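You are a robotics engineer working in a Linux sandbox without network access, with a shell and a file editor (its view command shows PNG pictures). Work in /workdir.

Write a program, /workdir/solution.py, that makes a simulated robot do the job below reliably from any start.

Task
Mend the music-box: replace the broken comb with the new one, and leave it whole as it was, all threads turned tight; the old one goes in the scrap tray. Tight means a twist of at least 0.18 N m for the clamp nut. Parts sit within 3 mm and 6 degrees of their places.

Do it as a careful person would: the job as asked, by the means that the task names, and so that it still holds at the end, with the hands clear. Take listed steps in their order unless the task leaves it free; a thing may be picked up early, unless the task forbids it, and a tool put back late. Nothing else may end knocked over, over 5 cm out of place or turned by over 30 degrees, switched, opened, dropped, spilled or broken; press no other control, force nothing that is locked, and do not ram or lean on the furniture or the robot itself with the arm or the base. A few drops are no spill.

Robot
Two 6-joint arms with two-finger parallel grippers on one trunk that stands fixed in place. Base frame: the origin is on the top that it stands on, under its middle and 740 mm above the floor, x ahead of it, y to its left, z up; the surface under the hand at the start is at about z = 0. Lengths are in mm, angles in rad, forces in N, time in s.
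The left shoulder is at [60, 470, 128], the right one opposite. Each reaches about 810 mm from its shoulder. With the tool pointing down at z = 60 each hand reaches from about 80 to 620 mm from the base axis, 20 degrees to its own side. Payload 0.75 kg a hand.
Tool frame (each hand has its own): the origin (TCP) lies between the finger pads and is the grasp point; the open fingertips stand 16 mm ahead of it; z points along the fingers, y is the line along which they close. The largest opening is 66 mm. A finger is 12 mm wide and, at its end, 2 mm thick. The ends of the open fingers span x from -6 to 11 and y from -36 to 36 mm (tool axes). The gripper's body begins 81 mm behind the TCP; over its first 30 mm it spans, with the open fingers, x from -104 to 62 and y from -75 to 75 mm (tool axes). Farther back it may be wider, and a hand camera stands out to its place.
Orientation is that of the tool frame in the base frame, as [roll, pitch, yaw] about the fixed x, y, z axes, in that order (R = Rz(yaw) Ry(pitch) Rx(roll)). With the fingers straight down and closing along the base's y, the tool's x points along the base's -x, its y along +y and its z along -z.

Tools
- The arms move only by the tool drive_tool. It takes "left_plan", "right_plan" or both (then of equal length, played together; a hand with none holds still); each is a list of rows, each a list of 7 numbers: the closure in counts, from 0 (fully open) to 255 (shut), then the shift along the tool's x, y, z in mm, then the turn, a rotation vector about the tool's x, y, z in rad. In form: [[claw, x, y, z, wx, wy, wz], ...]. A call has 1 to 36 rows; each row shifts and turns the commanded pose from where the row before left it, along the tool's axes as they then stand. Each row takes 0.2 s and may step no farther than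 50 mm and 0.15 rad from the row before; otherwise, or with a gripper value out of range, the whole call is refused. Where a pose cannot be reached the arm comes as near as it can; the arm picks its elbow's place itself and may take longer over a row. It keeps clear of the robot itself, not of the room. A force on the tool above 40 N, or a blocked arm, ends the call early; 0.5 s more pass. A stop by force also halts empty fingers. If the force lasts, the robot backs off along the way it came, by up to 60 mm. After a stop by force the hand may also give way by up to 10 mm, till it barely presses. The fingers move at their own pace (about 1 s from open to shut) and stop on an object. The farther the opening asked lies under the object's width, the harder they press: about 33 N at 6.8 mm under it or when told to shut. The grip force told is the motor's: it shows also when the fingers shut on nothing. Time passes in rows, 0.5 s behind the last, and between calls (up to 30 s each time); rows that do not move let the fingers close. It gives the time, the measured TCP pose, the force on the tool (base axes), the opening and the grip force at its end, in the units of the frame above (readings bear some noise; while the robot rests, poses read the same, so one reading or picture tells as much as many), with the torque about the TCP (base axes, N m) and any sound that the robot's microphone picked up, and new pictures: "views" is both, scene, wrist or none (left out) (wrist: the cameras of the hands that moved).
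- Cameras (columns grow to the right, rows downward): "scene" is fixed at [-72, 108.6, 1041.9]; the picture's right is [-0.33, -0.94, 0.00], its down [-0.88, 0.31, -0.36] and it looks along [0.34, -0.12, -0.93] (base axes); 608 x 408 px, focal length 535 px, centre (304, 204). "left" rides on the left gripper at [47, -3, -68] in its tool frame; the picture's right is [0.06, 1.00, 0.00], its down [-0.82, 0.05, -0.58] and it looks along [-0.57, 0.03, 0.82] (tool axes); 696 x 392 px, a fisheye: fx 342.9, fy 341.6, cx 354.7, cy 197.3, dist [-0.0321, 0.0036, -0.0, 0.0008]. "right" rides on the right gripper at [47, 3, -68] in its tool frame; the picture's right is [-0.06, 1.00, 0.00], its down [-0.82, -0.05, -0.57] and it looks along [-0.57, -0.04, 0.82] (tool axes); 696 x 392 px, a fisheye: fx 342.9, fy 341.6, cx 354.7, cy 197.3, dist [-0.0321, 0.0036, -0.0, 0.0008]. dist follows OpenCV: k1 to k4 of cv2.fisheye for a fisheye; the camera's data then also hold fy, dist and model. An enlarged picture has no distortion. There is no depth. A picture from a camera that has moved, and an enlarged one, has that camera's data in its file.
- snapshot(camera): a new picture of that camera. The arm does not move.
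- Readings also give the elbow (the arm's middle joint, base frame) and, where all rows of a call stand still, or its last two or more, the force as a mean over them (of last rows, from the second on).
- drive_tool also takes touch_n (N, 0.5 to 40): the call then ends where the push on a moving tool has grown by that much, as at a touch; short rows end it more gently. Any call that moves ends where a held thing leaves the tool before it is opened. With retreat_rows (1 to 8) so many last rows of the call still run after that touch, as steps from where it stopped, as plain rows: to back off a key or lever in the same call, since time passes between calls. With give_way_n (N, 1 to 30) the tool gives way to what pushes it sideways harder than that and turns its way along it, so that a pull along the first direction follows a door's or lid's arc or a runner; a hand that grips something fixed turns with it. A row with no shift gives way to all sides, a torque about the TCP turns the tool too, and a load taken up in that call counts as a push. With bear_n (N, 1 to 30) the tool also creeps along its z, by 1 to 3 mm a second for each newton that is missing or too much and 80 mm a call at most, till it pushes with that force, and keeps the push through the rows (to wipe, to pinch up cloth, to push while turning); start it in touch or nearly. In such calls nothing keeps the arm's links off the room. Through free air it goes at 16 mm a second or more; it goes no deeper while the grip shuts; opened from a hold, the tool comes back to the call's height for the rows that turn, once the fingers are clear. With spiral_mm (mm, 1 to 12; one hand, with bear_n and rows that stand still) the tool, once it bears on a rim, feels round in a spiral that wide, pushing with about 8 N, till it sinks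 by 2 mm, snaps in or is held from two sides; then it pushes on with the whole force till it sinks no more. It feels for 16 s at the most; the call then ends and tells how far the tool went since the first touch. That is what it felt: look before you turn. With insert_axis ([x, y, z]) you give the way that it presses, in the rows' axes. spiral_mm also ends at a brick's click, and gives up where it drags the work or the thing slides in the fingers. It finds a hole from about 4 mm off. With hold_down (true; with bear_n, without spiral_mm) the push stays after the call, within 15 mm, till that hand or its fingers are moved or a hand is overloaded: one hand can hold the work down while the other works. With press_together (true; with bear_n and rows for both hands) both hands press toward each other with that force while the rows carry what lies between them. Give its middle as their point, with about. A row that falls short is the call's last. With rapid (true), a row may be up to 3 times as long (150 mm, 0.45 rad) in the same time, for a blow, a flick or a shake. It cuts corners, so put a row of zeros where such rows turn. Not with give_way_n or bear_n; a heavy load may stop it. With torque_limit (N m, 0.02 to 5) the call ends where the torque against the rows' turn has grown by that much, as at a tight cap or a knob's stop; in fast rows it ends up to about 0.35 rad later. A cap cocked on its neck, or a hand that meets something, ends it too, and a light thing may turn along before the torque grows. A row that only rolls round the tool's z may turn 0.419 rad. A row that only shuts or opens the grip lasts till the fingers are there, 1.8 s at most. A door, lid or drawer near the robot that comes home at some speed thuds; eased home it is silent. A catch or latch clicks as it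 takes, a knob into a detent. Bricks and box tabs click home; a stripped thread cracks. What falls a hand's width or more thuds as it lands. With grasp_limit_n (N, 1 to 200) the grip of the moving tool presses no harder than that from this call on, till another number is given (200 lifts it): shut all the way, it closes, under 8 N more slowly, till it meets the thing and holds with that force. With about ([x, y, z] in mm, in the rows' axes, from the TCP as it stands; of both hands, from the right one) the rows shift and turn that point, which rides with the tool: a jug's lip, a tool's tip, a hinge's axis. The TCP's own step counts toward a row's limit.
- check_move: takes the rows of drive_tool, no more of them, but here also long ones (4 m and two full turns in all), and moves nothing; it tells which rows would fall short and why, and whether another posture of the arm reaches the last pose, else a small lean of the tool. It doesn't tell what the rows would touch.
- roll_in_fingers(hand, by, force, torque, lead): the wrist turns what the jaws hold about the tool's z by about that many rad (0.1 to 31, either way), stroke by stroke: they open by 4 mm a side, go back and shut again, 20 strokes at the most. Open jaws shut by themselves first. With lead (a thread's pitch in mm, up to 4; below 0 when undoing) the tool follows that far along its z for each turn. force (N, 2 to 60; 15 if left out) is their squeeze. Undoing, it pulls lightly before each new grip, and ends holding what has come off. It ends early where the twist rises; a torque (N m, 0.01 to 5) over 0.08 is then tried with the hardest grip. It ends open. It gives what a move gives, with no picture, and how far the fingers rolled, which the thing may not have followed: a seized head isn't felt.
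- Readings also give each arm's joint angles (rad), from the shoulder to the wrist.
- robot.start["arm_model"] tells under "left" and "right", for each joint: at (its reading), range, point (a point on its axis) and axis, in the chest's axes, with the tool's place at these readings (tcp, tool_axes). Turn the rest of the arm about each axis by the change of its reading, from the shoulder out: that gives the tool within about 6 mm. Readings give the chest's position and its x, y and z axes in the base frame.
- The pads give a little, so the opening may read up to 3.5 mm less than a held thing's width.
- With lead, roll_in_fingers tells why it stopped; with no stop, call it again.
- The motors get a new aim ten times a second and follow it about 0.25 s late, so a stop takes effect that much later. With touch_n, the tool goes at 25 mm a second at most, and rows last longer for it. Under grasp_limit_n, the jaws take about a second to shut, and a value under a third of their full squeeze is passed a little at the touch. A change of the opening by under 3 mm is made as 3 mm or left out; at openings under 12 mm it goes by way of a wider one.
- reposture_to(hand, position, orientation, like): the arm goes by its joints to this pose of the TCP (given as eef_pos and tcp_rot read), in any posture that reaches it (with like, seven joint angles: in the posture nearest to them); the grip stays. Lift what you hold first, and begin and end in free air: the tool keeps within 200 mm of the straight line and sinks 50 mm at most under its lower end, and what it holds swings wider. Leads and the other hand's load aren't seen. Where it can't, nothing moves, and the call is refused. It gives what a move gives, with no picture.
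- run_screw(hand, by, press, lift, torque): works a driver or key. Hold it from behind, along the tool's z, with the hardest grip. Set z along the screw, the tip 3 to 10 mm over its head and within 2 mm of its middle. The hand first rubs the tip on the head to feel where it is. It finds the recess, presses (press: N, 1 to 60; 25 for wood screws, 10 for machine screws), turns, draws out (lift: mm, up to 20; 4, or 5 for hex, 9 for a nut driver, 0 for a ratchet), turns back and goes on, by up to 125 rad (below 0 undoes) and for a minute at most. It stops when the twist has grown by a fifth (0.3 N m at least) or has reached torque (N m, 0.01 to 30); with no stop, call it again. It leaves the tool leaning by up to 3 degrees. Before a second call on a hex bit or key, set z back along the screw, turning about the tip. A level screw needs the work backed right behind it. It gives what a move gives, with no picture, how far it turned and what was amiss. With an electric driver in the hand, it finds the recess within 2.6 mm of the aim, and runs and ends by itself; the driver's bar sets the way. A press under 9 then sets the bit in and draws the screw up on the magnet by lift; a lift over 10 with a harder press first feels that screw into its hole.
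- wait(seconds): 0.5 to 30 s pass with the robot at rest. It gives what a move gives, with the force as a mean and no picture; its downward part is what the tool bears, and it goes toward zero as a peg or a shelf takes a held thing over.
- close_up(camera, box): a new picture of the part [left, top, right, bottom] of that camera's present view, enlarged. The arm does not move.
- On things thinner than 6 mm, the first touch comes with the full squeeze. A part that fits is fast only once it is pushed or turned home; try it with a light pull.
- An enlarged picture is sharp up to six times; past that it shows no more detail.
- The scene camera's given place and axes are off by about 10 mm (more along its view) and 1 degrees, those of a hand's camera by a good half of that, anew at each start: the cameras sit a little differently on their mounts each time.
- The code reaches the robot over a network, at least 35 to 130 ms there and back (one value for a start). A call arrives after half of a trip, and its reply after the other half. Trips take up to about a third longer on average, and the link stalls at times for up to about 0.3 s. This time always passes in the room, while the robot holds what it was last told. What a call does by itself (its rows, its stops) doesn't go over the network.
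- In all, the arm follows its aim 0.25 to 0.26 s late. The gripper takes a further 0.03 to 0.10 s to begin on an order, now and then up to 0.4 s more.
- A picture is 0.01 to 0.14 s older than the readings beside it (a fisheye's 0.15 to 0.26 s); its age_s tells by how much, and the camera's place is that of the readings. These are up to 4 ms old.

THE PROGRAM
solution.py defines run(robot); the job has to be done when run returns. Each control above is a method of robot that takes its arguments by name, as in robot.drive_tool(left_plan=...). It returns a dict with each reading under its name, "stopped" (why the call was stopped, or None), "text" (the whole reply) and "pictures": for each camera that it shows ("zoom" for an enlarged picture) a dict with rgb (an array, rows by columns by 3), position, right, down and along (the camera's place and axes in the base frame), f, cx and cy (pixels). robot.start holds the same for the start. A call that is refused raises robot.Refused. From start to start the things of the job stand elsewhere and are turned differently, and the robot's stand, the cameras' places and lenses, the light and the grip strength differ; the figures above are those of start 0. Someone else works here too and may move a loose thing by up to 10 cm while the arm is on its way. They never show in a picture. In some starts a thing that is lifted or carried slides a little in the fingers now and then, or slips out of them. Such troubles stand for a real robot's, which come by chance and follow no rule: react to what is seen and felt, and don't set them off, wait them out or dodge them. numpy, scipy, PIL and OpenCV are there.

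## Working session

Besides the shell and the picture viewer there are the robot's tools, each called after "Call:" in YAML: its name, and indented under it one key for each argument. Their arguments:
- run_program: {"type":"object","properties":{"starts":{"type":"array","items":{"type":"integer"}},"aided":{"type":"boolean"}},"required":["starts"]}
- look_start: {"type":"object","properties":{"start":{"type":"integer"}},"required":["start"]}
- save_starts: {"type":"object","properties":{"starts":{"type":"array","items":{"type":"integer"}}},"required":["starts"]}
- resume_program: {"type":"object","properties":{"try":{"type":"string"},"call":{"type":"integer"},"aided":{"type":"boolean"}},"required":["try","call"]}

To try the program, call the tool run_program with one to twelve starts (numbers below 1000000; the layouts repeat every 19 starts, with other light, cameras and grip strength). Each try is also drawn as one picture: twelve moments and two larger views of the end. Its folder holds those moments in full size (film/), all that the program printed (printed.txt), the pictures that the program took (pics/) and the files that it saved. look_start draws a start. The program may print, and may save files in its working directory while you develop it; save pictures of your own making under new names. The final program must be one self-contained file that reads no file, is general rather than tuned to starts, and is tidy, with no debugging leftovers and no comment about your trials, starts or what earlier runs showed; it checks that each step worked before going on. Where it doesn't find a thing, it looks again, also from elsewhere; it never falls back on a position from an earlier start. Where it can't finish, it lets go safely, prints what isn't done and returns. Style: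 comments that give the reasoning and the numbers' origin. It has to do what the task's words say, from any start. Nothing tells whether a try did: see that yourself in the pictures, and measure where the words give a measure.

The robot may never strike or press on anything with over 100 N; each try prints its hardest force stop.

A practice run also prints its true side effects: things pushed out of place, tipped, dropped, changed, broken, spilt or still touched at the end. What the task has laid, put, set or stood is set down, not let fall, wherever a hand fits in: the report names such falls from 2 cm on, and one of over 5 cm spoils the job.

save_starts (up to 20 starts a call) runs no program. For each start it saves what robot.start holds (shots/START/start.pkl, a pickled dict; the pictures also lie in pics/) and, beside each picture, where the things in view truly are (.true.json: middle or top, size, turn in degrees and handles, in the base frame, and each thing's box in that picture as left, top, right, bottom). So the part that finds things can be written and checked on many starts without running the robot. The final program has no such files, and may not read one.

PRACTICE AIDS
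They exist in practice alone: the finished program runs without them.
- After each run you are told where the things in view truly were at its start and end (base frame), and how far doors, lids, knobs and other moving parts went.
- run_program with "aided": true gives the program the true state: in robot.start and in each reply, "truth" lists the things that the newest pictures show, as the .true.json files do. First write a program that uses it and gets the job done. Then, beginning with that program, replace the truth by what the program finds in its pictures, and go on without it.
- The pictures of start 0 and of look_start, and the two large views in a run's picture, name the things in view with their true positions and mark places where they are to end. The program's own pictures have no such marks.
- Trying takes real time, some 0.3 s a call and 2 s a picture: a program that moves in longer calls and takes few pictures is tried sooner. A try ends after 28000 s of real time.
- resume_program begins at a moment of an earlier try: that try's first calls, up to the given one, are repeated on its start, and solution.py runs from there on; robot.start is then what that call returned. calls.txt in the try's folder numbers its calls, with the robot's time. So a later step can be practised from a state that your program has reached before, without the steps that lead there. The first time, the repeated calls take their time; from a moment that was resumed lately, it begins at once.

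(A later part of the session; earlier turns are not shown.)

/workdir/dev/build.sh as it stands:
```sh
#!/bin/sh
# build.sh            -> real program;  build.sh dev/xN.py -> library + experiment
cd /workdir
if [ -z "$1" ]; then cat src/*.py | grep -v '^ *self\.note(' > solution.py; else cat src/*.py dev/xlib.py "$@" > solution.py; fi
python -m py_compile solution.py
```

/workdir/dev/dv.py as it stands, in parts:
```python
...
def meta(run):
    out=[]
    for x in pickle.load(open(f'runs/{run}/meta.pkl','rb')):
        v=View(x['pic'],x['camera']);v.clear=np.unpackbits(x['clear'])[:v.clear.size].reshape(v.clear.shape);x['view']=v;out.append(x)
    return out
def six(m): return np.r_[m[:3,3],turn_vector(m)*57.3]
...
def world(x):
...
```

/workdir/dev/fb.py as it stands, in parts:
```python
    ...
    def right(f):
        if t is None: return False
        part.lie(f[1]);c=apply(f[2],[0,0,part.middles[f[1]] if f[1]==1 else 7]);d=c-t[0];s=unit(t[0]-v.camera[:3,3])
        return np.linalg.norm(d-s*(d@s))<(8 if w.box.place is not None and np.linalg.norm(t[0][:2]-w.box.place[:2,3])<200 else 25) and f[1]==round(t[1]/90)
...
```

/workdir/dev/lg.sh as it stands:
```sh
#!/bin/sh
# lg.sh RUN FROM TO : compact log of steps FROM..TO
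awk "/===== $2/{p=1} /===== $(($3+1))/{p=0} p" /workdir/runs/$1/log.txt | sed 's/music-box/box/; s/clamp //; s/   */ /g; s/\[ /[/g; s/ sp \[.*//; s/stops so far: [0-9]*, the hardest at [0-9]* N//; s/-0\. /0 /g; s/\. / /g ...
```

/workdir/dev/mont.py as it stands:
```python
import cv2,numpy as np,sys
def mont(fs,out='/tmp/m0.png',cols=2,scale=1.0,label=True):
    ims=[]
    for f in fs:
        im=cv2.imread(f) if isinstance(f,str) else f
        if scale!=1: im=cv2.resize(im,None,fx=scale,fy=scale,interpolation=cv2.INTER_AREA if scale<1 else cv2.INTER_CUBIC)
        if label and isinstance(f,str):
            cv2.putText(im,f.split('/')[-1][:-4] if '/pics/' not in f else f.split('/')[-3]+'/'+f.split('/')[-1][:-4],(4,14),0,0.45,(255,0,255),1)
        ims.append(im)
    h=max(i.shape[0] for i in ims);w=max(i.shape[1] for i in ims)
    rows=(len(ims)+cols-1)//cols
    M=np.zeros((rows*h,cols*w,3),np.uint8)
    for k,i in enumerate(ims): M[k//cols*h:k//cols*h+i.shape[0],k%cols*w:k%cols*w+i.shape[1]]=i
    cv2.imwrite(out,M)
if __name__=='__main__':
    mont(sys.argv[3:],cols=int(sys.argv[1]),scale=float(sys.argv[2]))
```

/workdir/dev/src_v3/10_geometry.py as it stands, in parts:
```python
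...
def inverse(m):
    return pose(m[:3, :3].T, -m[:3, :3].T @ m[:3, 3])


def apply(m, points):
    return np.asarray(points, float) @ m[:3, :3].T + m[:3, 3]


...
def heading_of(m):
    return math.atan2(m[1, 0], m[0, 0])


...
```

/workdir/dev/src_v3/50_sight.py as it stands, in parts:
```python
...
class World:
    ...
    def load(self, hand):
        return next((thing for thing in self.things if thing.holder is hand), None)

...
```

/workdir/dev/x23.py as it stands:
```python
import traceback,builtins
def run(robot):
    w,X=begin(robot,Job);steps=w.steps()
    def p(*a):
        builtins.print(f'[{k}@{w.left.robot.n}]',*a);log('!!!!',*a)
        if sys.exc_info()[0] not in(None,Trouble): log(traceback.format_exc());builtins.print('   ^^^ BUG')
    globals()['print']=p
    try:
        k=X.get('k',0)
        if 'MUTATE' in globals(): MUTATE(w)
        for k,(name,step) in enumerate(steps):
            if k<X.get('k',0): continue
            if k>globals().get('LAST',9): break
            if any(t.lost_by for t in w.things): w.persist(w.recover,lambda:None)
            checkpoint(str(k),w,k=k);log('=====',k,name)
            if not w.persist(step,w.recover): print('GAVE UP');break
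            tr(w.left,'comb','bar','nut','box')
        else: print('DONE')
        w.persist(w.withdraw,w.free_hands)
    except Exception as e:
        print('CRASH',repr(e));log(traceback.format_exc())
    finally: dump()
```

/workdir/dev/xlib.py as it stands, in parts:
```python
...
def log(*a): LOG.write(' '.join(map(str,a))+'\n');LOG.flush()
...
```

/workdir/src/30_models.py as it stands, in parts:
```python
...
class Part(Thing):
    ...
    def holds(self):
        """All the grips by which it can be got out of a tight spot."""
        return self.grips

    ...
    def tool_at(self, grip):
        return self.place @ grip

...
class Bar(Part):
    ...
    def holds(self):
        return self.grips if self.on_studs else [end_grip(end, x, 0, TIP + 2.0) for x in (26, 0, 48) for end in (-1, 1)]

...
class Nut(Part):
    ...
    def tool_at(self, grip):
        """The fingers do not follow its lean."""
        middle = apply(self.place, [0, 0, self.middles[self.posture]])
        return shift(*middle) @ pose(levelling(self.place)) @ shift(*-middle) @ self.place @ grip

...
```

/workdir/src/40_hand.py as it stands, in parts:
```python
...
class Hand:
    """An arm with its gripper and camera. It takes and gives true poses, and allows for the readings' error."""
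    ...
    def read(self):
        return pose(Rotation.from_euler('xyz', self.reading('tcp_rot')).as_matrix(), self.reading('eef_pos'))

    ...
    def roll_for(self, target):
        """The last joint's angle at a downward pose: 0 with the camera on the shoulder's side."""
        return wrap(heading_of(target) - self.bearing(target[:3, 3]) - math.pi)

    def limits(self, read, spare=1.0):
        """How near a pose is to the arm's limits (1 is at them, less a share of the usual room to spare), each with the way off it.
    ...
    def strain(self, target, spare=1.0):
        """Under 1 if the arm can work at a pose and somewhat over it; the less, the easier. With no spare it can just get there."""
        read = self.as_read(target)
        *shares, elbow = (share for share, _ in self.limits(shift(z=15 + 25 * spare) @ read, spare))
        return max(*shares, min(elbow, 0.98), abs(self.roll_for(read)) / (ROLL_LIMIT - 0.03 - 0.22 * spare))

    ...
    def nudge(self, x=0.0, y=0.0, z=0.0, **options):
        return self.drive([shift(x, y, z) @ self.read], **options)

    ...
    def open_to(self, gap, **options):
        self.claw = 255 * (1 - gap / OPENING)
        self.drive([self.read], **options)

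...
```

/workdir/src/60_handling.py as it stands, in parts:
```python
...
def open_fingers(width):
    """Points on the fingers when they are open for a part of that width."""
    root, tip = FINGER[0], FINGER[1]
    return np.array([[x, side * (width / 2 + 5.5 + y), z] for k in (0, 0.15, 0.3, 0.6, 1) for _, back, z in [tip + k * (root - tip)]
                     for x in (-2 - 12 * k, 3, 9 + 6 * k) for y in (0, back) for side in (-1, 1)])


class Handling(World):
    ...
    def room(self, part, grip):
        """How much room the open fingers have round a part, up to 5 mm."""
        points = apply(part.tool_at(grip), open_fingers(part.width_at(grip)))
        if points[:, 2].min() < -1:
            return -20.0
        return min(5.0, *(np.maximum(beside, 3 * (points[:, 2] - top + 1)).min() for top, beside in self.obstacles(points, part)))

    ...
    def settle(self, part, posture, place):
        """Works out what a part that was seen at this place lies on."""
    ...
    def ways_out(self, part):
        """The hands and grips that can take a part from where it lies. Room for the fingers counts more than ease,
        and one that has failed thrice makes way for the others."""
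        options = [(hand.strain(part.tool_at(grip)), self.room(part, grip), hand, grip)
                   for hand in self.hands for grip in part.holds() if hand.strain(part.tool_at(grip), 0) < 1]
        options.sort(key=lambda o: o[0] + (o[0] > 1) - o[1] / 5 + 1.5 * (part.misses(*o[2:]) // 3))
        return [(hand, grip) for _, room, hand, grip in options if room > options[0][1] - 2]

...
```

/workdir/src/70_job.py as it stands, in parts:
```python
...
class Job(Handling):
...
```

```bash
cd /workdir && cat > dev/x24.py <<'E'

def MUTATE(w):
    """forced drops, one in each of steps 3..6, at a random share of the first loaded way"""
    rng=np.random.default_rng(int(abs(w.left.read[0,3]*1000+w.right.read[1,3]*77))+globals().get('SEED',0))
    glide=Hand.glide;done=set()
    def g(h,poses,*steps):
        part=w.load(h)
        if part and not isinstance(part,Nut):
            key=(part.name,w.new.seated)
            if key not in done and steps:
                done.add(key);k=max(1,int(rng.uniform(0.15,1.05)*len(poses)))
                glide(h,poses[:k],*steps)
                if k>=len(poses): h.nudge(*(rng.normal(0,4,2)),-10)
                a=(inverse(w.box.place)@part.place)
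                print('FORCED DROP',part.name,k,len(poses),'box frame',a[:3,3].round(),round(heading_of(a)*57.3))
                h.open_to(h.gap+7);h.open_to(0)
                return None
        return glide(h,poses,*steps)
    Hand.glide=g
LAST=6
E
sh dev/build.sh dev/x23.py dev/x24.py
```

```text
(no output)
```

Call:
run_program:
  starts: [0,2,3,8,11,15]
  aided: true

```text
start 0: the program ran to its end; ended at 466 s after 281 calls; force stops 0; side effects: none; picture: runs/045_start0/film.png
truly, at the start (base frame, mm): musical box middle [203.0, -20.0, 40.0], turned -65.0 degrees; new comb middle [418.0, -257.0, 5.0], turned -79.0 degrees; clamp bar middle [170.0, -35.0, 56.0], turned -65.0 degrees; clamp nut middle [153.0, 3.0, 67.0], turned -65.0 degrees; clamp nut middle [188.0, -73.0, 67.0], turned -65.0 degrees; broken comb middle [190.0, -26.0, 47.0], turned -65.0 degrees; scrap tray inside top [280.0, 303.0, 4.0], turned -104.0 degrees; scrap tray middle [280.0, 303.0, 13.0], turned -104.0 degrees; leaflet middle [610.0, 67.0, 133.0], turned -81.0 degrees
truly, at the end (base frame, mm): musical box middle [202.0, -20.0, 40.0], turned -65.0 degrees; new comb middle [418.0, -257.0, 5.0], turned -79.0 degrees; clamp bar middle [145.0, -120.0, 4.0], turned -68.0 degrees; clamp nut middle [130.0, 53.0, 33.0], turned 95.0 degrees; clamp nut middle [211.0, -122.0, 33.0], turned -47.0 degrees; broken comb middle [281.0, 93.0, 5.0], turned -60.0 degrees; scrap tray inside top [280.0, 303.0, 4.0], turned -104.0 degrees; scrap tray middle [280.0, 303.0, 13.0], turned -104.0 degrees
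[3@201] FORCED DROP clamp bar 6 10 box frame [  67. -101.   74.] -1
[3@203] Trouble: the clamp bar has slipped out of the right hand.
[4@239] Trouble: the broken comb is not square in the fingers.
[4@271] FORCED DROP broken comb 8 25 box frame [-61.  79.  98.] 41
[4@273] Trouble: the broken comb has slipped out of the left hand.
[4@280] Trouble: there is no room to put the broken comb down.
[4@280] Trouble: there is no room to put the broken comb down.
[4@280] Trouble: there is no room to put the broken comb down.
[4@280] Trouble: there is no room to put the broken comb down.
[4@280] Trouble: there is no room to put the broken comb down.
[4@280] Trouble: there is no room to put the broken comb down.
[4@280] Trouble: there is no room to put the broken comb down.
[4@280] Trouble: there is no room to put the broken comb down.
[4@280] Trouble: there is no room to put the broken comb down.
[4@280] Trouble: there is no room to put the broken comb down.
[4@280] GAVE UP

start 2: the program ran to its end; ended at 568 s after 337 calls; force stops 0; side effects: mbox comb old was dropped, not set down; picture: runs/045_start2/film.png
truly, at the start (base frame, mm): musical box middle [208.0, 96.0, 40.0], turned -88.0 degrees; new comb middle [278.0, -145.0, 5.0], turned -20.0 degrees; clamp bar middle [172.0, 95.0, 56.0], turned -88.0 degrees; clamp nut middle [170.0, 137.0, 67.0], turned -88.0 degrees; clamp nut middle [173.0, 53.0, 67.0], turned -88.0 degrees; broken comb middle [193.0, 96.0, 47.0], turned -88.0 degrees; scrap tray inside top [311.0, 406.0, 4.0], turned -73.0 degrees; leaflet middle [508.0, 12.0, 133.0], turned -92.0 degrees; scrap tray middle [311.0, 406.0, 13.0], turned -73.0 degrees
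truly, at the end (base frame, mm): musical box middle [208.0, 96.0, 40.0], turned -88.0 degrees; new comb middle [278.0, -145.0, 5.0], turned -20.0 degrees; clamp bar middle [133.0, -163.0, 4.0], turned -88.0 degrees; clamp nut middle [169.0, 189.0, 33.0], turned 50.0 degrees; clamp nut middle [173.0, -4.0, 33.0], turned 56.0 degrees; broken comb middle [313.0, 364.0, 21.0], turned 99.0 degrees; scrap tray inside top [311.0, 406.0, 4.0], turned -73.0 degrees; scrap tray middle [311.0, 406.0, 13.0], turned -73.0 degrees
[3@209] FORCED DROP clamp bar 16 16 box frame [258. -79.  24.] 1
[3@211] Trouble: the clamp bar has slipped out of the right hand.
[4@254] FORCED DROP broken comb 31 33 box frame [-247.  114.   89.] -173
[4@256] Trouble: the broken comb has slipped out of the left hand.
[4@336] Trouble: there is no room to put the broken comb down.
[4@336] Trouble: there is no room to put the broken comb down.
[4@336] Trouble: there is no room to put the broken comb down.
[4@336] Trouble: there is no room to put the broken comb down.
[4@336] Trouble: there is no room to put the broken comb down.
[4@336] Trouble: there is no room to put the broken comb down.
[4@336] Trouble: there is no room to put the broken comb down.
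[4@336] Trouble: there is no room to put the broken comb down.
[4@336] Trouble: there is no room to put the broken comb down.
[4@336] Trouble: there is no room to put the broken comb down.
[4@336] Trouble: there is no room to put the broken comb down.
[4@336] GAVE UP

start 3: the program ran to its end; ended at 1016 s after 726 calls; force stops 1, the hardest at 46 N; side effects: none; picture: runs/045_start3/film.png
truly, at the start (base frame, mm): musical box middle [234.0, -164.0, 40.0], turned -76.0 degrees; new comb middle [270.0, -414.0, 5.0], turned 144.0 degrees; clamp bar middle [200.0, -173.0, 56.0], turned -76.0 degrees; clamp nut middle [189.0, -132.0, 67.0], turned -76.0 degrees; clamp nut middle [210.0, -214.0, 67.0], turned -76.0 degrees; broken comb middle [220.0, -168.0, 47.0], turned -76.0 degrees; scrap tray inside top [211.0, 210.0, 4.0], turned -58.0 degrees; leaflet middle [495.0, -82.0, 133.0], turned -88.0 degrees; scrap tray middle [211.0, 210.0, 13.0], turned -58.0 degrees
truly, at the end (base frame, mm): musical box middle [234.0, -164.0, 40.0], turned -76.0 degrees; new comb middle [221.0, -168.0, 47.0], turned -75.0 degrees; clamp bar middle [200.0, -173.0, 56.0], turned -76.0 degrees; clamp nut middle [176.0, -80.0, 33.0], turned -75.0 degrees; clamp nut middle [226.0, -266.0, 33.0], turned -46.0 degrees; broken comb middle [212.0, 198.0, 9.0], turned 122.0 degrees; scrap tray inside top [211.0, 210.0, 4.0], turned -58.0 degrees; scrap tray middle [211.0, 210.0, 13.0], turned -58.0 degrees; leaflet middle [495.0, -82.0, 133.0], turned -88.0 degrees
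[3@200] FORCED DROP clamp bar 5 8 box frame [-11. -98.  90.] -1
[3@202] Trouble: the clamp bar has slipped out of the right hand.
[4@240] Trouble: the jaws shut to 0.0 mm on the broken comb.
[4@272] FORCED DROP broken comb 31 34 box frame [-254.  -14.   53.] -173
[4@274] Trouble: the broken comb has slipped out of the right hand.
[5@393] FORCED DROP new comb 12 25 box frame [156.  14. 102.] -73
[5@395] Trouble: the new comb has slipped out of the right hand.
[6@485] FORCED DROP clamp bar 11 16 box frame [179. -61.  63.] 3
[6@487] Trouble: the clamp bar has slipped out of the right hand.
[6@537] Trouble: the music-box is not where it was.
[6@569] Trouble: the jaws shut to 0.0 mm on the clamp bar.
[6@594] Trouble: the jaws shut to 0.0 mm on the clamp bar.
[6@628] Trouble: the jaws shut to 0.0 mm on the clamp bar.

start 8: the program ran to its end; ended at 1555 s after 902 calls; force stops 2, the hardest at 47 N; side effects: none; picture: runs/045_start8/film.png
truly, at the start (base frame, mm): musical box middle [263.0, -7.0, 40.0], turned -95.0 degrees; new comb middle [190.0, -283.0, 5.0], turned -45.0 degrees; clamp bar middle [227.0, -4.0, 56.0], turned -95.0 degrees; clamp nut middle [231.0, 38.0, 67.0], turned -95.0 degrees; clamp nut middle [224.0, -46.0, 67.0], turned -95.0 degrees; broken comb middle [249.0, -5.0, 47.0], turned -95.0 degrees; scrap tray inside top [319.0, 322.0, 4.0], turned -65.0 degrees; leaflet middle [547.0, -37.0, 133.0], turned -90.0 degrees; scrap tray middle [319.0, 322.0, 13.0], turned -65.0 degrees
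truly, at the end (base frame, mm): musical box middle [263.0, -7.0, 40.0], turned -95.0 degrees; new comb middle [190.0, -283.0, 5.0], turned -45.0 degrees; clamp bar middle [175.0, 50.0, 4.0], turned -94.0 degrees; clamp nut middle [235.0, 90.0, 33.0], turned 39.0 degrees; clamp nut middle [219.0, -98.0, 33.0], turned -115.0 degrees; broken comb middle [267.0, 31.0, 38.0], turned -93.0 degrees; scrap tray inside top [319.0, 322.0, 4.0], turned -65.0 degrees; scrap tray middle [319.0, 322.0, 13.0], turned -65.0 degrees
[3@214] FORCED DROP clamp bar 4 12 box frame [-50. -62.  91.] -1
[3@216] Trouble: the clamp bar has slipped out of the left hand.
[3@255] Trouble: the jaws shut to 0.0 mm on the clamp bar.
[3@285] Trouble: the jaws shut to 0.0 mm on the clamp bar.
[4@324] FORCED DROP broken comb 3 20 box frame [-36. -12.  95.] 0
[4@326] Trouble: the broken comb has slipped out of the left hand.
[4@464] Trouble: the broken comb is nowhere to be seen.
[4@584] Trouble: the broken comb is nowhere to be seen.
[4@706] Trouble: the broken comb is nowhere to be seen.
[4@828] Trouble: the broken comb is nowhere to be seen.
[4@901] Trouble: there is no room to put the broken comb down.
[4@901] Trouble: there is no room to put the broken comb down.
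[4@901] Trouble: there is no room to put the broken comb down.
[4@901] Trouble: there is no room to put the broken comb down.
[4@901] Trouble: there is no room to put the broken comb down.
[4@901] Trouble: there is no room to put the broken comb down.
[4@901] Trouble: there is no room to put the broken comb down.
[4@901] GAVE UP

start 11: the program ran to its end; ended at 1700 s after 1258 calls; force stops 8, the hardest at 46 N; side effects: none; picture: runs/045_start11/film.png
truly, at the start (base frame, mm): musical box middle [293.0, 14.0, 40.0], turned -46.0 degrees; new comb middle [232.0, -317.0, 5.0], turned 130.0 degrees; clamp bar middle [267.0, -11.0, 56.0], turned -46.0 degrees; clamp nut middle [238.0, 19.0, 67.0], turned -46.0 degrees; clamp nut middle [296.0, -42.0, 67.0], turned -46.0 degrees; broken comb middle [283.0, 3.0, 47.0], turned -46.0 degrees; scrap tray inside top [243.0, 359.0, 4.0], turned -117.0 degrees; leaflet middle [573.0, 35.0, 133.0], turned -88.0 degrees; scrap tray middle [243.0, 359.0, 13.0], turned -117.0 degrees
truly, at the end (base frame, mm): musical box middle [293.0, 14.0, 40.0], turned -46.0 degrees; new comb middle [330.0, -144.0, 24.0], turned -116.0 degrees; clamp bar middle [191.0, -84.0, 4.0], turned -56.0 degrees; clamp nut middle [201.0, 58.0, 33.0], turned 134.0 degrees; clamp nut middle [334.0, -68.0, 33.0], turned -66.0 degrees; broken comb middle [242.0, 364.0, 9.0], turned 61.0 degrees; scrap tray inside top [243.0, 359.0, 4.0], turned -117.0 degrees; scrap tray middle [243.0, 359.0, 13.0], turned -117.0 degrees
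[3@209] FORCED DROP clamp bar 8 8 box frame [  -2. -138.   31.] 0
[3@211] Trouble: the clamp bar has slipped out of the right hand.
[4@255] FORCED DROP broken comb 20 20 box frame [-268.  165.   96.] 108
[4@257] Trouble: the broken comb has slipped out of the left hand.
[4@357] Trouble: the broken comb is nowhere to be seen.
[5@478] FORCED DROP new comb 21 31 box frame [102. -35. 106.] -57
[5@480] Trouble: the new comb has slipped out of the right hand.
[5@525] Trouble: the jaws shut to 0.0 mm on the new comb.
[5@572] Trouble: the jaws shut to 0.0 mm on the new comb.
[5@655] Trouble: the right hand does not get to the new comb.
[5@730] Trouble: the right hand does not get to the new comb.
[5@805] Trouble: the right hand does not get to the new comb.
[5@880] Trouble: the right hand does not get to the new comb.
[5@955] Trouble: the right hand does not get to the new comb.
[5@1030] Trouble: the right hand does not get to the new comb.
[5@1105] Trouble: the right hand does not get to the new comb.
[5@1180] Trouble: the right hand does not get to the new comb.
[5@1255] Trouble: the right hand does not get to the new comb.
[5@1255] GAVE UP

start 15: the program ran to its end; ended at 3597 s after 2360 calls; force stops 0; side effects: none; picture: runs/045_start15/film.png
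truly, at the start (base frame, mm): musical box middle [225.0, -82.0, 40.0], turned -131.0 degrees; new comb middle [259.0, -342.0, 5.0], turned 16.0 degrees; clamp bar middle [198.0, -58.0, 56.0], turned -131.0 degrees; clamp nut middle [225.0, -26.0, 67.0], turned -131.0 degrees; clamp nut middle [170.0, -90.0, 67.0], turned -131.0 degrees; broken comb middle [214.0, -72.0, 47.0], turned -131.0 degrees; scrap tray inside top [374.0, 297.0, 4.0], turned -77.0 degrees; leaflet middle [570.0, -115.0, 133.0], turned -87.0 degrees; scrap tray middle [374.0, 297.0, 13.0], turned -77.0 degrees
truly, at the end (base frame, mm): musical box middle [224.0, -84.0, 40.0], turned -130.0 degrees; new comb middle [213.0, -74.0, 47.0], turned -130.0 degrees; clamp bar middle [28.0, -55.0, 4.0], turned -131.0 degrees; clamp nut middle [259.0, 13.0, 33.0], turned -176.0 degrees; clamp nut middle [134.0, -133.0, 33.0], turned -178.0 degrees; broken comb middle [377.0, 284.0, 9.0], turned -80.0 degrees; scrap tray inside top [374.0, 297.0, 4.0], turned -77.0 degrees; scrap tray middle [374.0, 297.0, 13.0], turned -77.0 degrees; leaflet middle [570.0, -115.0, 133.0], turned -87.0 degrees
[3@217] FORCED DROP clamp bar 2 10 box frame [-13. -46.  89.] 0
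[3@219] Trouble: the clamp bar has slipped out of the left hand.
[4@261] FORCED DROP broken comb 22 23 box frame [-413. -137.   86.] 53
[4@263] Trouble: the broken comb has slipped out of the left hand.
[4@396] Trouble: the broken comb is nowhere to be seen.
[4@521] Trouble: the broken comb is nowhere to be seen.
[4@643] Trouble: the broken comb is nowhere to be seen.
[4@777] Trouble: the broken comb is nowhere to be seen.
[4@899] Trouble: the broken comb is nowhere to be seen.
[4@1015] Trouble: the broken comb is nowhere to be seen.
[4@1137] Trouble: the broken comb is nowhere to be seen.
[4@1282] Trouble: the broken comb is nowhere to be seen.
[5@1385] FORCED DROP new comb 9 13 box frame [173. 181.  21.] -174
[5@1387] Trouble: the new comb has slipped out of the right hand.
[6@1477] FORCED DROP clamp bar 7 9 box frame [ 79. -52.  90.] 0
[6@1479] Trouble: the clamp bar has slipped out of the right hand.
[6@1566] Trouble: the clamp bar is not where it was.
[6@1645] Trouble: the clamp bar is nowhere to be seen.
[6@1726] Trouble: the clamp bar is nowhere to be seen.
[6@1804] Trouble: the clamp bar is nowhere to be seen.
[6@1885] Trouble: the clamp bar is nowhere to be seen.
[6@1966] Trouble: the clamp bar is nowhere to be seen.
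[6@2044] Trouble: the clamp bar is nowhere to be seen.
[6@2123] Trouble: the clamp bar is nowhere to be seen.
[6@2202] Trouble: the clamp bar is nowhere to be seen.
[6@2281] Trouble: the clamp bar is nowhere to be seen.
[6@2357] Trouble: the clamp bar is nowhere to be seen.
[6@2357] GAVE UP
```

```bash
cd /workdir
python - <<'P'
import glob,re
for f in sorted(glob.glob('/workdir/runs/0[123]*/log.txt')):
    r=f.split('/')[-2]
    if not re.match(r'(019|02[0-9]|030|039)_',r): continue
    L=open(f).read().split('\n');last=''
    for i,l in enumerate(L):
        if ' held ' in l and 'n=' in l: last=re.sub(r' +',' ',l.split('held ')[1]);li=i
        if 'left the tool' in l or ('slipped' in l and not any('left the tool' in x for x in L[i-3:i])):
            prev=[x for x in L[max(0,i-6):i] if x.strip() and 'truth' not in x][-1]
            print(r,re.sub(r' +',' ',l)[:42],'|',re.sub(r'n=\d+ ','',last)[:70],'|',re.sub(r' +',' ',prev)[:40])
P
```

```text
019_start0  [346 drive_tool] stops so far: 1, the har | r clamp nut 0.42 [ 0.7 -0.3 2.5 -3.2 -2.7 0. ] gap 23.7 |  [345 drive_tool] stops so far: 1, the h
021_start8  raise Lost(f'the {part.name} has slipped  |  |  File "solution.py", line 866, in look
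021_start8 <run_path>.Lost: the new comb has slipped  |  |  raise Lost(f'the {part.name} has slippe
024_start4  [60 drive_tool] stopped in row 1 (right h |  |  [53 drive_tool] stopped in row 4 (right
027_start1  [333 drive_tool] stopped in row 4 (left h | l new comb 0.75 [ 1.3 -0.3 0.3 -0.3 -0. -0.1] gap 24.5 | !!!! Trouble: the left arm was stopped o
027_start17  [290 drive_tool] stopped in row 9 (right  | r new comb 0.70 [-0.4 -0.1 0.5 1. -0.6 -1.8] gap 24.4 |  #53 t=474 held r new comb 0.70 n=68 [-0
027_start2  [234 drive_tool] stopped in row 5 (left h | l broken comb 0.63 [ 0.7 0.7 -2.8 2.8 1.7 -0.5] gap 25.0 |  #36 t=378 held l broken comb 0.63 n=72 
027_start2  [327 drive_tool] stopped in row 2 (left h | l broken comb 0.63 [ 0.7 0.7 -2.8 2.8 1.7 -0.5] gap 25.0 |  #65 t=487 see l broken comb 0.25 n=36 d
027_start2  [400 drive_tool] stopped in row 5 (left h | l broken comb 0.75 [ 1.8 0.3 -0.5 0.3 -1.2 -0.6] gap 24.3 |  #85 t=570 held l broken comb 0.75 n=84 
027_start2  [634 drive_tool] stopped in row 3 (right  | r new comb 0.51 [ 1. -0.5 -0.3 -0.9 -2.8 -0.4] gap 24.3 |  holes new comb [-0.26 1.1 18.42 -0.37 -
027_start2 !!!! Trouble: the new comb has slipped out | l new comb 0.21 [-3.8 -0.2 -0.4 -1.5 2.1 -0.3] gap 23.7 |  [676 wait] heard: thud
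027_start2  [678 drive_tool] stopped in row 1 (left h | l new comb 0.21 [-3.8 -0.2 -0.4 -1.5 2.1 -0.3] gap 23.7 | !!!! Trouble: the new comb has slipped o
029_start10  [249 drive_tool] stopped in row 6 (left h | l clamp bar 0.59 [-0.9 -0.6 -0.7 -2.2 0.3 -0.2] gap 21.5 |  #29 t=383 held l clamp bar 0.59 n=73 [-
029_start11  [532 drive_tool] stopped in row 5 (left h | l left nut 0.68 [ 0.7 0.1 1.7 0.1 -0. -0. ] gap 24.1 |  #96 t=788 held l left nut 0.68 n=48 [ 0
029_start6  [281 drive_tool] stopped in row 8 (left h | l broken comb 0.69 [ 0.7 0.1 -0.5 -0. -0.7 -0.7] gap 24.5 |  #45 t=432 held l broken comb 0.69 n=70 
029_start7  [322 drive_tool] stopped in row 4 (right  | r new comb 0.50 [ 1.7 -0.2 -3.2 -0.9 -3.6 0.9] gap 24.9 |  holes new comb [-1.32 0.01 25.28 -1.34 
029_start7  [386 drive_tool] stopped in row 8 (left h | l new comb 0.69 [ 1.7 -0.3 0.1 0.6 -3.8 -1.3] gap 24.3 |  #74 t=562 see l music-box 0.40 n=50 d [
029_start9  [178 drive_tool] stopped in row 10 (right | r left nut 0.74 [ 0.1 0.1 -3.5 0.1 -0.3 -0. ] gap 23.8 |  pull music-box [5.] F [ 1.7 1. -6.7] T 
039_start29  [245 drive_tool] stopped in row 6 (left h | l broken comb 0.59 [ 1.5 0.6 -0.4 3.8 -5.1 0.7] gap 24.5 |  #36 t=382 held l broken comb 0.59 n=66 
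039_start29  [389 drive_tool] stopped in row 3 (right  | r new comb 0.44 [ 0.1 -0.7 0.1 -2.5 -1.1 -1.8] gap 24.5 |  holes new comb [ 0.68 3.72 28.84 0.61 0
039_start33  [171 drive_tool] stopped in row 1 (right  | r left nut 0.89 [ 0.8 0.1 -2.8 0.1 0.5 -0. ] gap 23.6 |  pull music-box [4.6] F [ 0.7 -0.3 -7.9]
039_start33 !!!! Trouble: the broken comb has slipped  | l broken comb 0.87 [-0.2 -0.3 0.5 0.8 -3.8 -1.2] gap 25.0 |  [274 drive_tool] stopped in row 4 (left
039_start33  [317 drive_tool] stopped in row 5 (right  | r broken comb 0.76 [-0.1 -0.1 -0. -0.5 -2.1 1.1] gap 24.5 |  #59 t=489 held r broken comb 0.76 n=72 
```

```bash
cd /workdir && python - <<'P'
import cv2,numpy as np
ims=[]
for s in (0,2,8,11,15):
    im=cv2.imread(f'/workdir/runs/045_start{s}/film.png')[600:,:640]
    ims.append(im[40:360,100:540])
ims.append(ims[0]*0)
cv2.imwrite('/tmp/m0.png',np.vstack([np.hstack(ims[:3]),np.hstack(ims[3:])]))
P
```

```text
(no output)
```

View /tmp/m0.png

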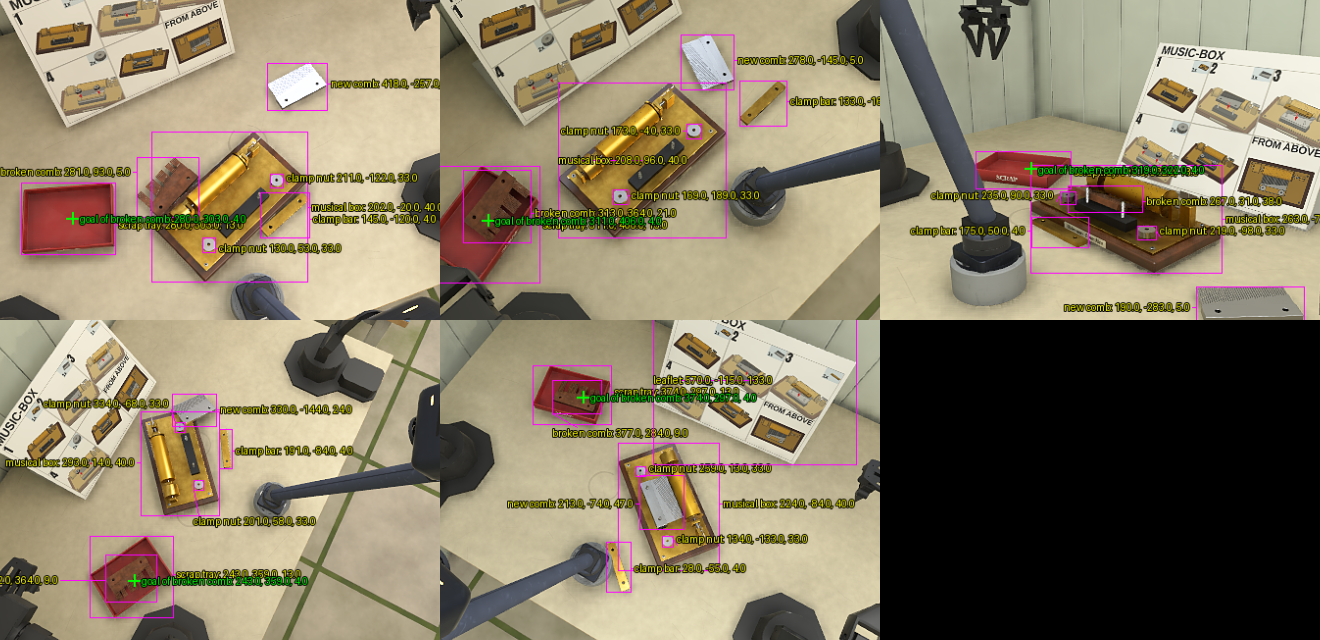

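```bash
cd /workdir && cat > dev/why.py <<'P'
exec(open('dev/dv.py').read())
Job.note=lambda *a:None
def last_world(run,i=-1):
    M=pickle.load(open(f'runs/{run}/meta.pkl','rb'));x=[m for m in M if 'things' in m][i];w=world(x);return w,x
if __name__=='__main__':
  for run,name in (('045_start0','old'),('045_start2','old'),('045_start8','old'),('045_start11','new')):
    w,x=last_world(run);p=getattr(w,name)
    if 'fallen' in x: w.settle(p,*x['fallen'][1][0][1:]);p.lost_by=None
    print(run,p.holder and p.holder.name,'world',six(p.place),'box',six(inverse(w.box.place)@p.place),'tray',six(inverse(w.tray.place)@p.place)[:3])
    print('  truth',[(t['centre'],t['yaw'],t['tilt']) for t in x['truth'] if t['name']==p.name])
    for h in w.hands:
        for g in p.holds():
            t=p.tool_at(g);print('  ',h.side,g[0,3],f'strain {h.strain(t):.2f} {h.strain(t,0):.2f} room {w.room(p,g):.1f} roll {h.roll_for(t):.2f}',np.round([l[0] for l in h.limits(t)],2),'tipz',apply(t,open_fingers(24.5))[:,2].min().round(1))
    print('  ways_out',[(h.side,g[0,3]) for h,g in w.ways_out(p)])
P
python dev/why.py; sh dev/lg.sh 045_start11 5 5 | grep -v ' see ' | sed -n '22,50p' | cut -c1-140
```

```text
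045_start0 None world [283.45  95.94   0.     0.     0.   -60.55] box [-69.18 118.69   0.    -0.     0.     4.54] tray [-203.83  -49.55    0.  ]
  truth [([281.0, 93.0, 5.0], -60.0, 0)]
   left -62.7 strain 0.68 0.66 room -10.9 roll 0.03 [ 0.66  0.47  0.37  0.38 -0.44] tipz 0.9
   left 62.7 strain 1.11 1.03 room -1.1 roll -3.12 [ 0.85  0.53  0.29  0.36 -1.09] tipz 0.9
   right -62.7 strain 1.09 1.06 room -10.9 roll -2.35 [ 1.08  0.81  0.3   0.38 -1.96] tipz 0.9
   right 62.7 strain 0.97 0.94 room -1.1 roll 0.95 [ 0.96  0.67  0.34  0.36 -1.53] tipz 0.9
  ways_out [('right', np.float64(62.7))]
045_start2 None world [ 272.52 -134.53    0.      0.      0.    -20.46] box [248.41  60.34   0.    -0.     0.    68.98] tray [ 505.93 -198.83   -0.  ]
  truth [([313.0, 364.0, 21.0], 99.0, 12)]
   left -62.7 strain 1.08 1.05 room 5.0 roll 0.97 [ 1.07  0.84  0.3   0.38 -1.98] tipz 0.9
   left 62.7 strain 1.20 1.16 room -4.6 roll -2.32 [ 1.19  0.81  0.27  0.3  -1.91] tipz 0.9
   right -62.7 strain 0.66 0.64 room 5.0 roll -1.52 [ 0.64  0.44  0.52  0.38 -0.38] tipz 0.9
   right 62.7 strain 0.70 0.67 room -4.6 roll 1.95 [ 0.68  0.45  0.48  0.3  -0.44] tipz 0.9
  ways_out [('right', np.float64(-62.7))]
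045_start8 music-box world [ 227.2  -115.2    52.72   -2.57    1.08   -5.2 ] box [107.38 -23.1   52.72  -2.81  -1.3   89.98] tray [-335.46  287.8    52.72]
  truth [([267.0, 31.0, 38.0], -93.0, 23)]
   left -62.7 strain 1.07 1.04 room 5.0 roll 1.31 [ 1.05  0.86  0.31  0.44 -1.96] tipz 54.8
   left 62.7 strain 1.14 1.10 room -9.8 roll -2.02 [ 1.12  0.84  0.3   0.35 -1.88] tipz 52.7
   right -62.7 strain 0.70 0.66 room 5.0 roll -1.37 [ 0.67  0.55  0.52  0.44 -0.13] tipz 54.8
   right 62.7 strain 0.76 0.72 room -9.8 roll 2.09 [ 0.73  0.56  0.47  0.35 -0.38] tipz 52.7
  ways_out [('right', np.float64(-62.7))]
045_start11 music-box world [ 324.13 -157.92   28.13   12.45    7.65 -115.12] box [164.62 -88.06  28.13   7.69  10.58 -70.5 ] tray [433.27 286.47  28.13]
  truth [([330.0, -144.0, 24.0], -116.0, 19)]
   left -62.7 strain 1.15 1.12 room 5.0 roll -0.89 [ 1.14  0.93  0.29  0.3  -1.87] tipz 42.0
   left 62.7 strain 1.27 1.24 room 5.0 roll 2.38 [ 1.26  0.89  0.26  0.3  -1.97] tipz 14.0
   right -62.7 strain 1.06 0.98 room 5.0 roll -2.96 [ 0.74  0.4   0.37  0.3  -0.47] tipz 42.0
   right 62.7 strain 0.58 0.55 room 5.0 roll 0.24 [0.55 0.34 0.51 0.3  0.07] tipz 14.0
  ways_out [('right', np.float64(62.7)), ('right', np.float64(-62.7))]
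 nestle new comb [3.97 -3.34 -4.88 -0.01 0.65 1.75] F [-17.9 -24.2 26.2] T [-0.41 -0.4 -0.52] z 28.3
 [510 drive_tool] stopped in row 2 (right hand): the force on the tool passed its limit at 40 N (the readings are from after the stop); CP i
 #116 t=735 part r new comb 0.87 n=107 [139.8 -69.7 -15.7 9.2 15.6 -68.5]
 nestle new comb [3.78 -3.25 -5.06 -0.04 0.55 1.98] F [1.6 3.5 3 ] T [-0.35 0.26 -0.02] z 28.5
 #117 t=738 part r new comb 0.86 n=105 [139.8 -69.4 -15.8 9.4 15.6 -68.6]
 nestle new comb [3.72 -3.72 -5.02 -0.22 0.71 1.99] F [-15.5 -21.3 29 ] T [-0.78 -0.02 -0.51] z 28.2
 [516 drive_tool] stopped in row 1 (right hand): the force on the tool passed its limit at 40 N (the readings are from after the stop); CP i
 #118 t=740 part r new comb 0.85 n=105 [139.9 -69.7 -15.7 9.3 15.6 -68.5]
 nestle new comb [3.43 -3.28 -4.94 -0.1 0.58 2.15] F [0.1 1.3 2.8] T [-0.21 0.07 0.07] z 28.5
 #119 t=744 part r new comb 0.87 n=107 [139.9 -69.5 -15.8 9.4 15.6 -68.7]
 nestle new comb [3.41 -3.68 -5.04 -0.09 0.81 2.21] F [-12.5 -18.2 26.2] T [-0.82 0.13 -0.38] z 28.4
!!!! Trouble: the jaws shut to 0.0 mm on the new comb.
 #120 fallen r new comb | 0.84 p0 [337 -148 28.] h-115 t16 | 0.84 p0 [337 -148 28.] h-115 t16 | 0.84 p0 [337 -148 28.] h-115 t16
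 #121 fallen r new comb | 0.83 p0 [334 -143 27.] h-114 t16 | 0.81 p0 [334 -143 27.] h-114 t17 | 0.81 p0 [334 -143 27.] h-114 t17
 #122 t=769 part r new comb 0.89 n=110 [153.3 -71 -14.6 8.5 15 -69.7]
 #123 t=772 part r new comb 0.84 n=110 [153.3 -71.3 -14.5 8 15.1 -69.6]
 #124 t=777 part r new comb 0.85 n=101 [153.2 -71.2 -14.8 7.3 15.7 -69.5]
 #125 t=781 part r new comb 0.86 n=103 [153.2 -71.1 -14.7 7.5 15.6 -69.5]
 nestle new comb [3.29 -1.46 -4.9 -0.15 -0.44 0.31] F [-2.6 -2.5 17.4] T [-0.56 0.09 -0.05] z 31.1
 [548 drive_tool] stopped in row 8 (right hand): the force on the tool passed its limit at 40 N (the readings are from after the stop); CP i
 #126 t=785 part r new comb 0.84 n=101 [153.2 -71.2 -14.7 7.5 15.6 -69.5]
 nestle new comb [2.55 -1.58 -4.73 -0.02 -0.18 1.34] F [2.3 3.3 3.6] T [-0.41 0.12 0.04] z 31.2
 #127 t=789 part r new comb 0.85 n=103 [153.1 -71.1 -14.8 7.4 15.7 -69.5]
 nestle new comb [2.56 -1.68 -4.67 0.28 0.21 1.35] F [-16.9 -22.3 24.3] T [-0.34 -0.36 -0.44] z 31.0
 [554 drive_tool] stopped in row 4 (right hand): the force on the tool passed its limit at 40 N (the readings are from after the stop); CP i
 #128 t=792 part r new comb 0.85 n=102 [153.2 -71.3 -14.7 7.4 15.6 -69.5]
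 nestle new comb [2.22 -1.57 -4.54 0.2 0.12 1.42] F [-0.2 1 3.2] T [-0.25 0.09 0.05] z 31.2
 #129 t=796 part r new comb 0.80 n=97 [153.2 -71.3 -14.7 7.4 15.6 -69.5]
 nestle new comb [2.11 -1.93 -4.41 0.01 0.38 1.57] F [-16.8 -23.4 24.6] T [-0.34 -0.37 -0.42] z 31.1
```

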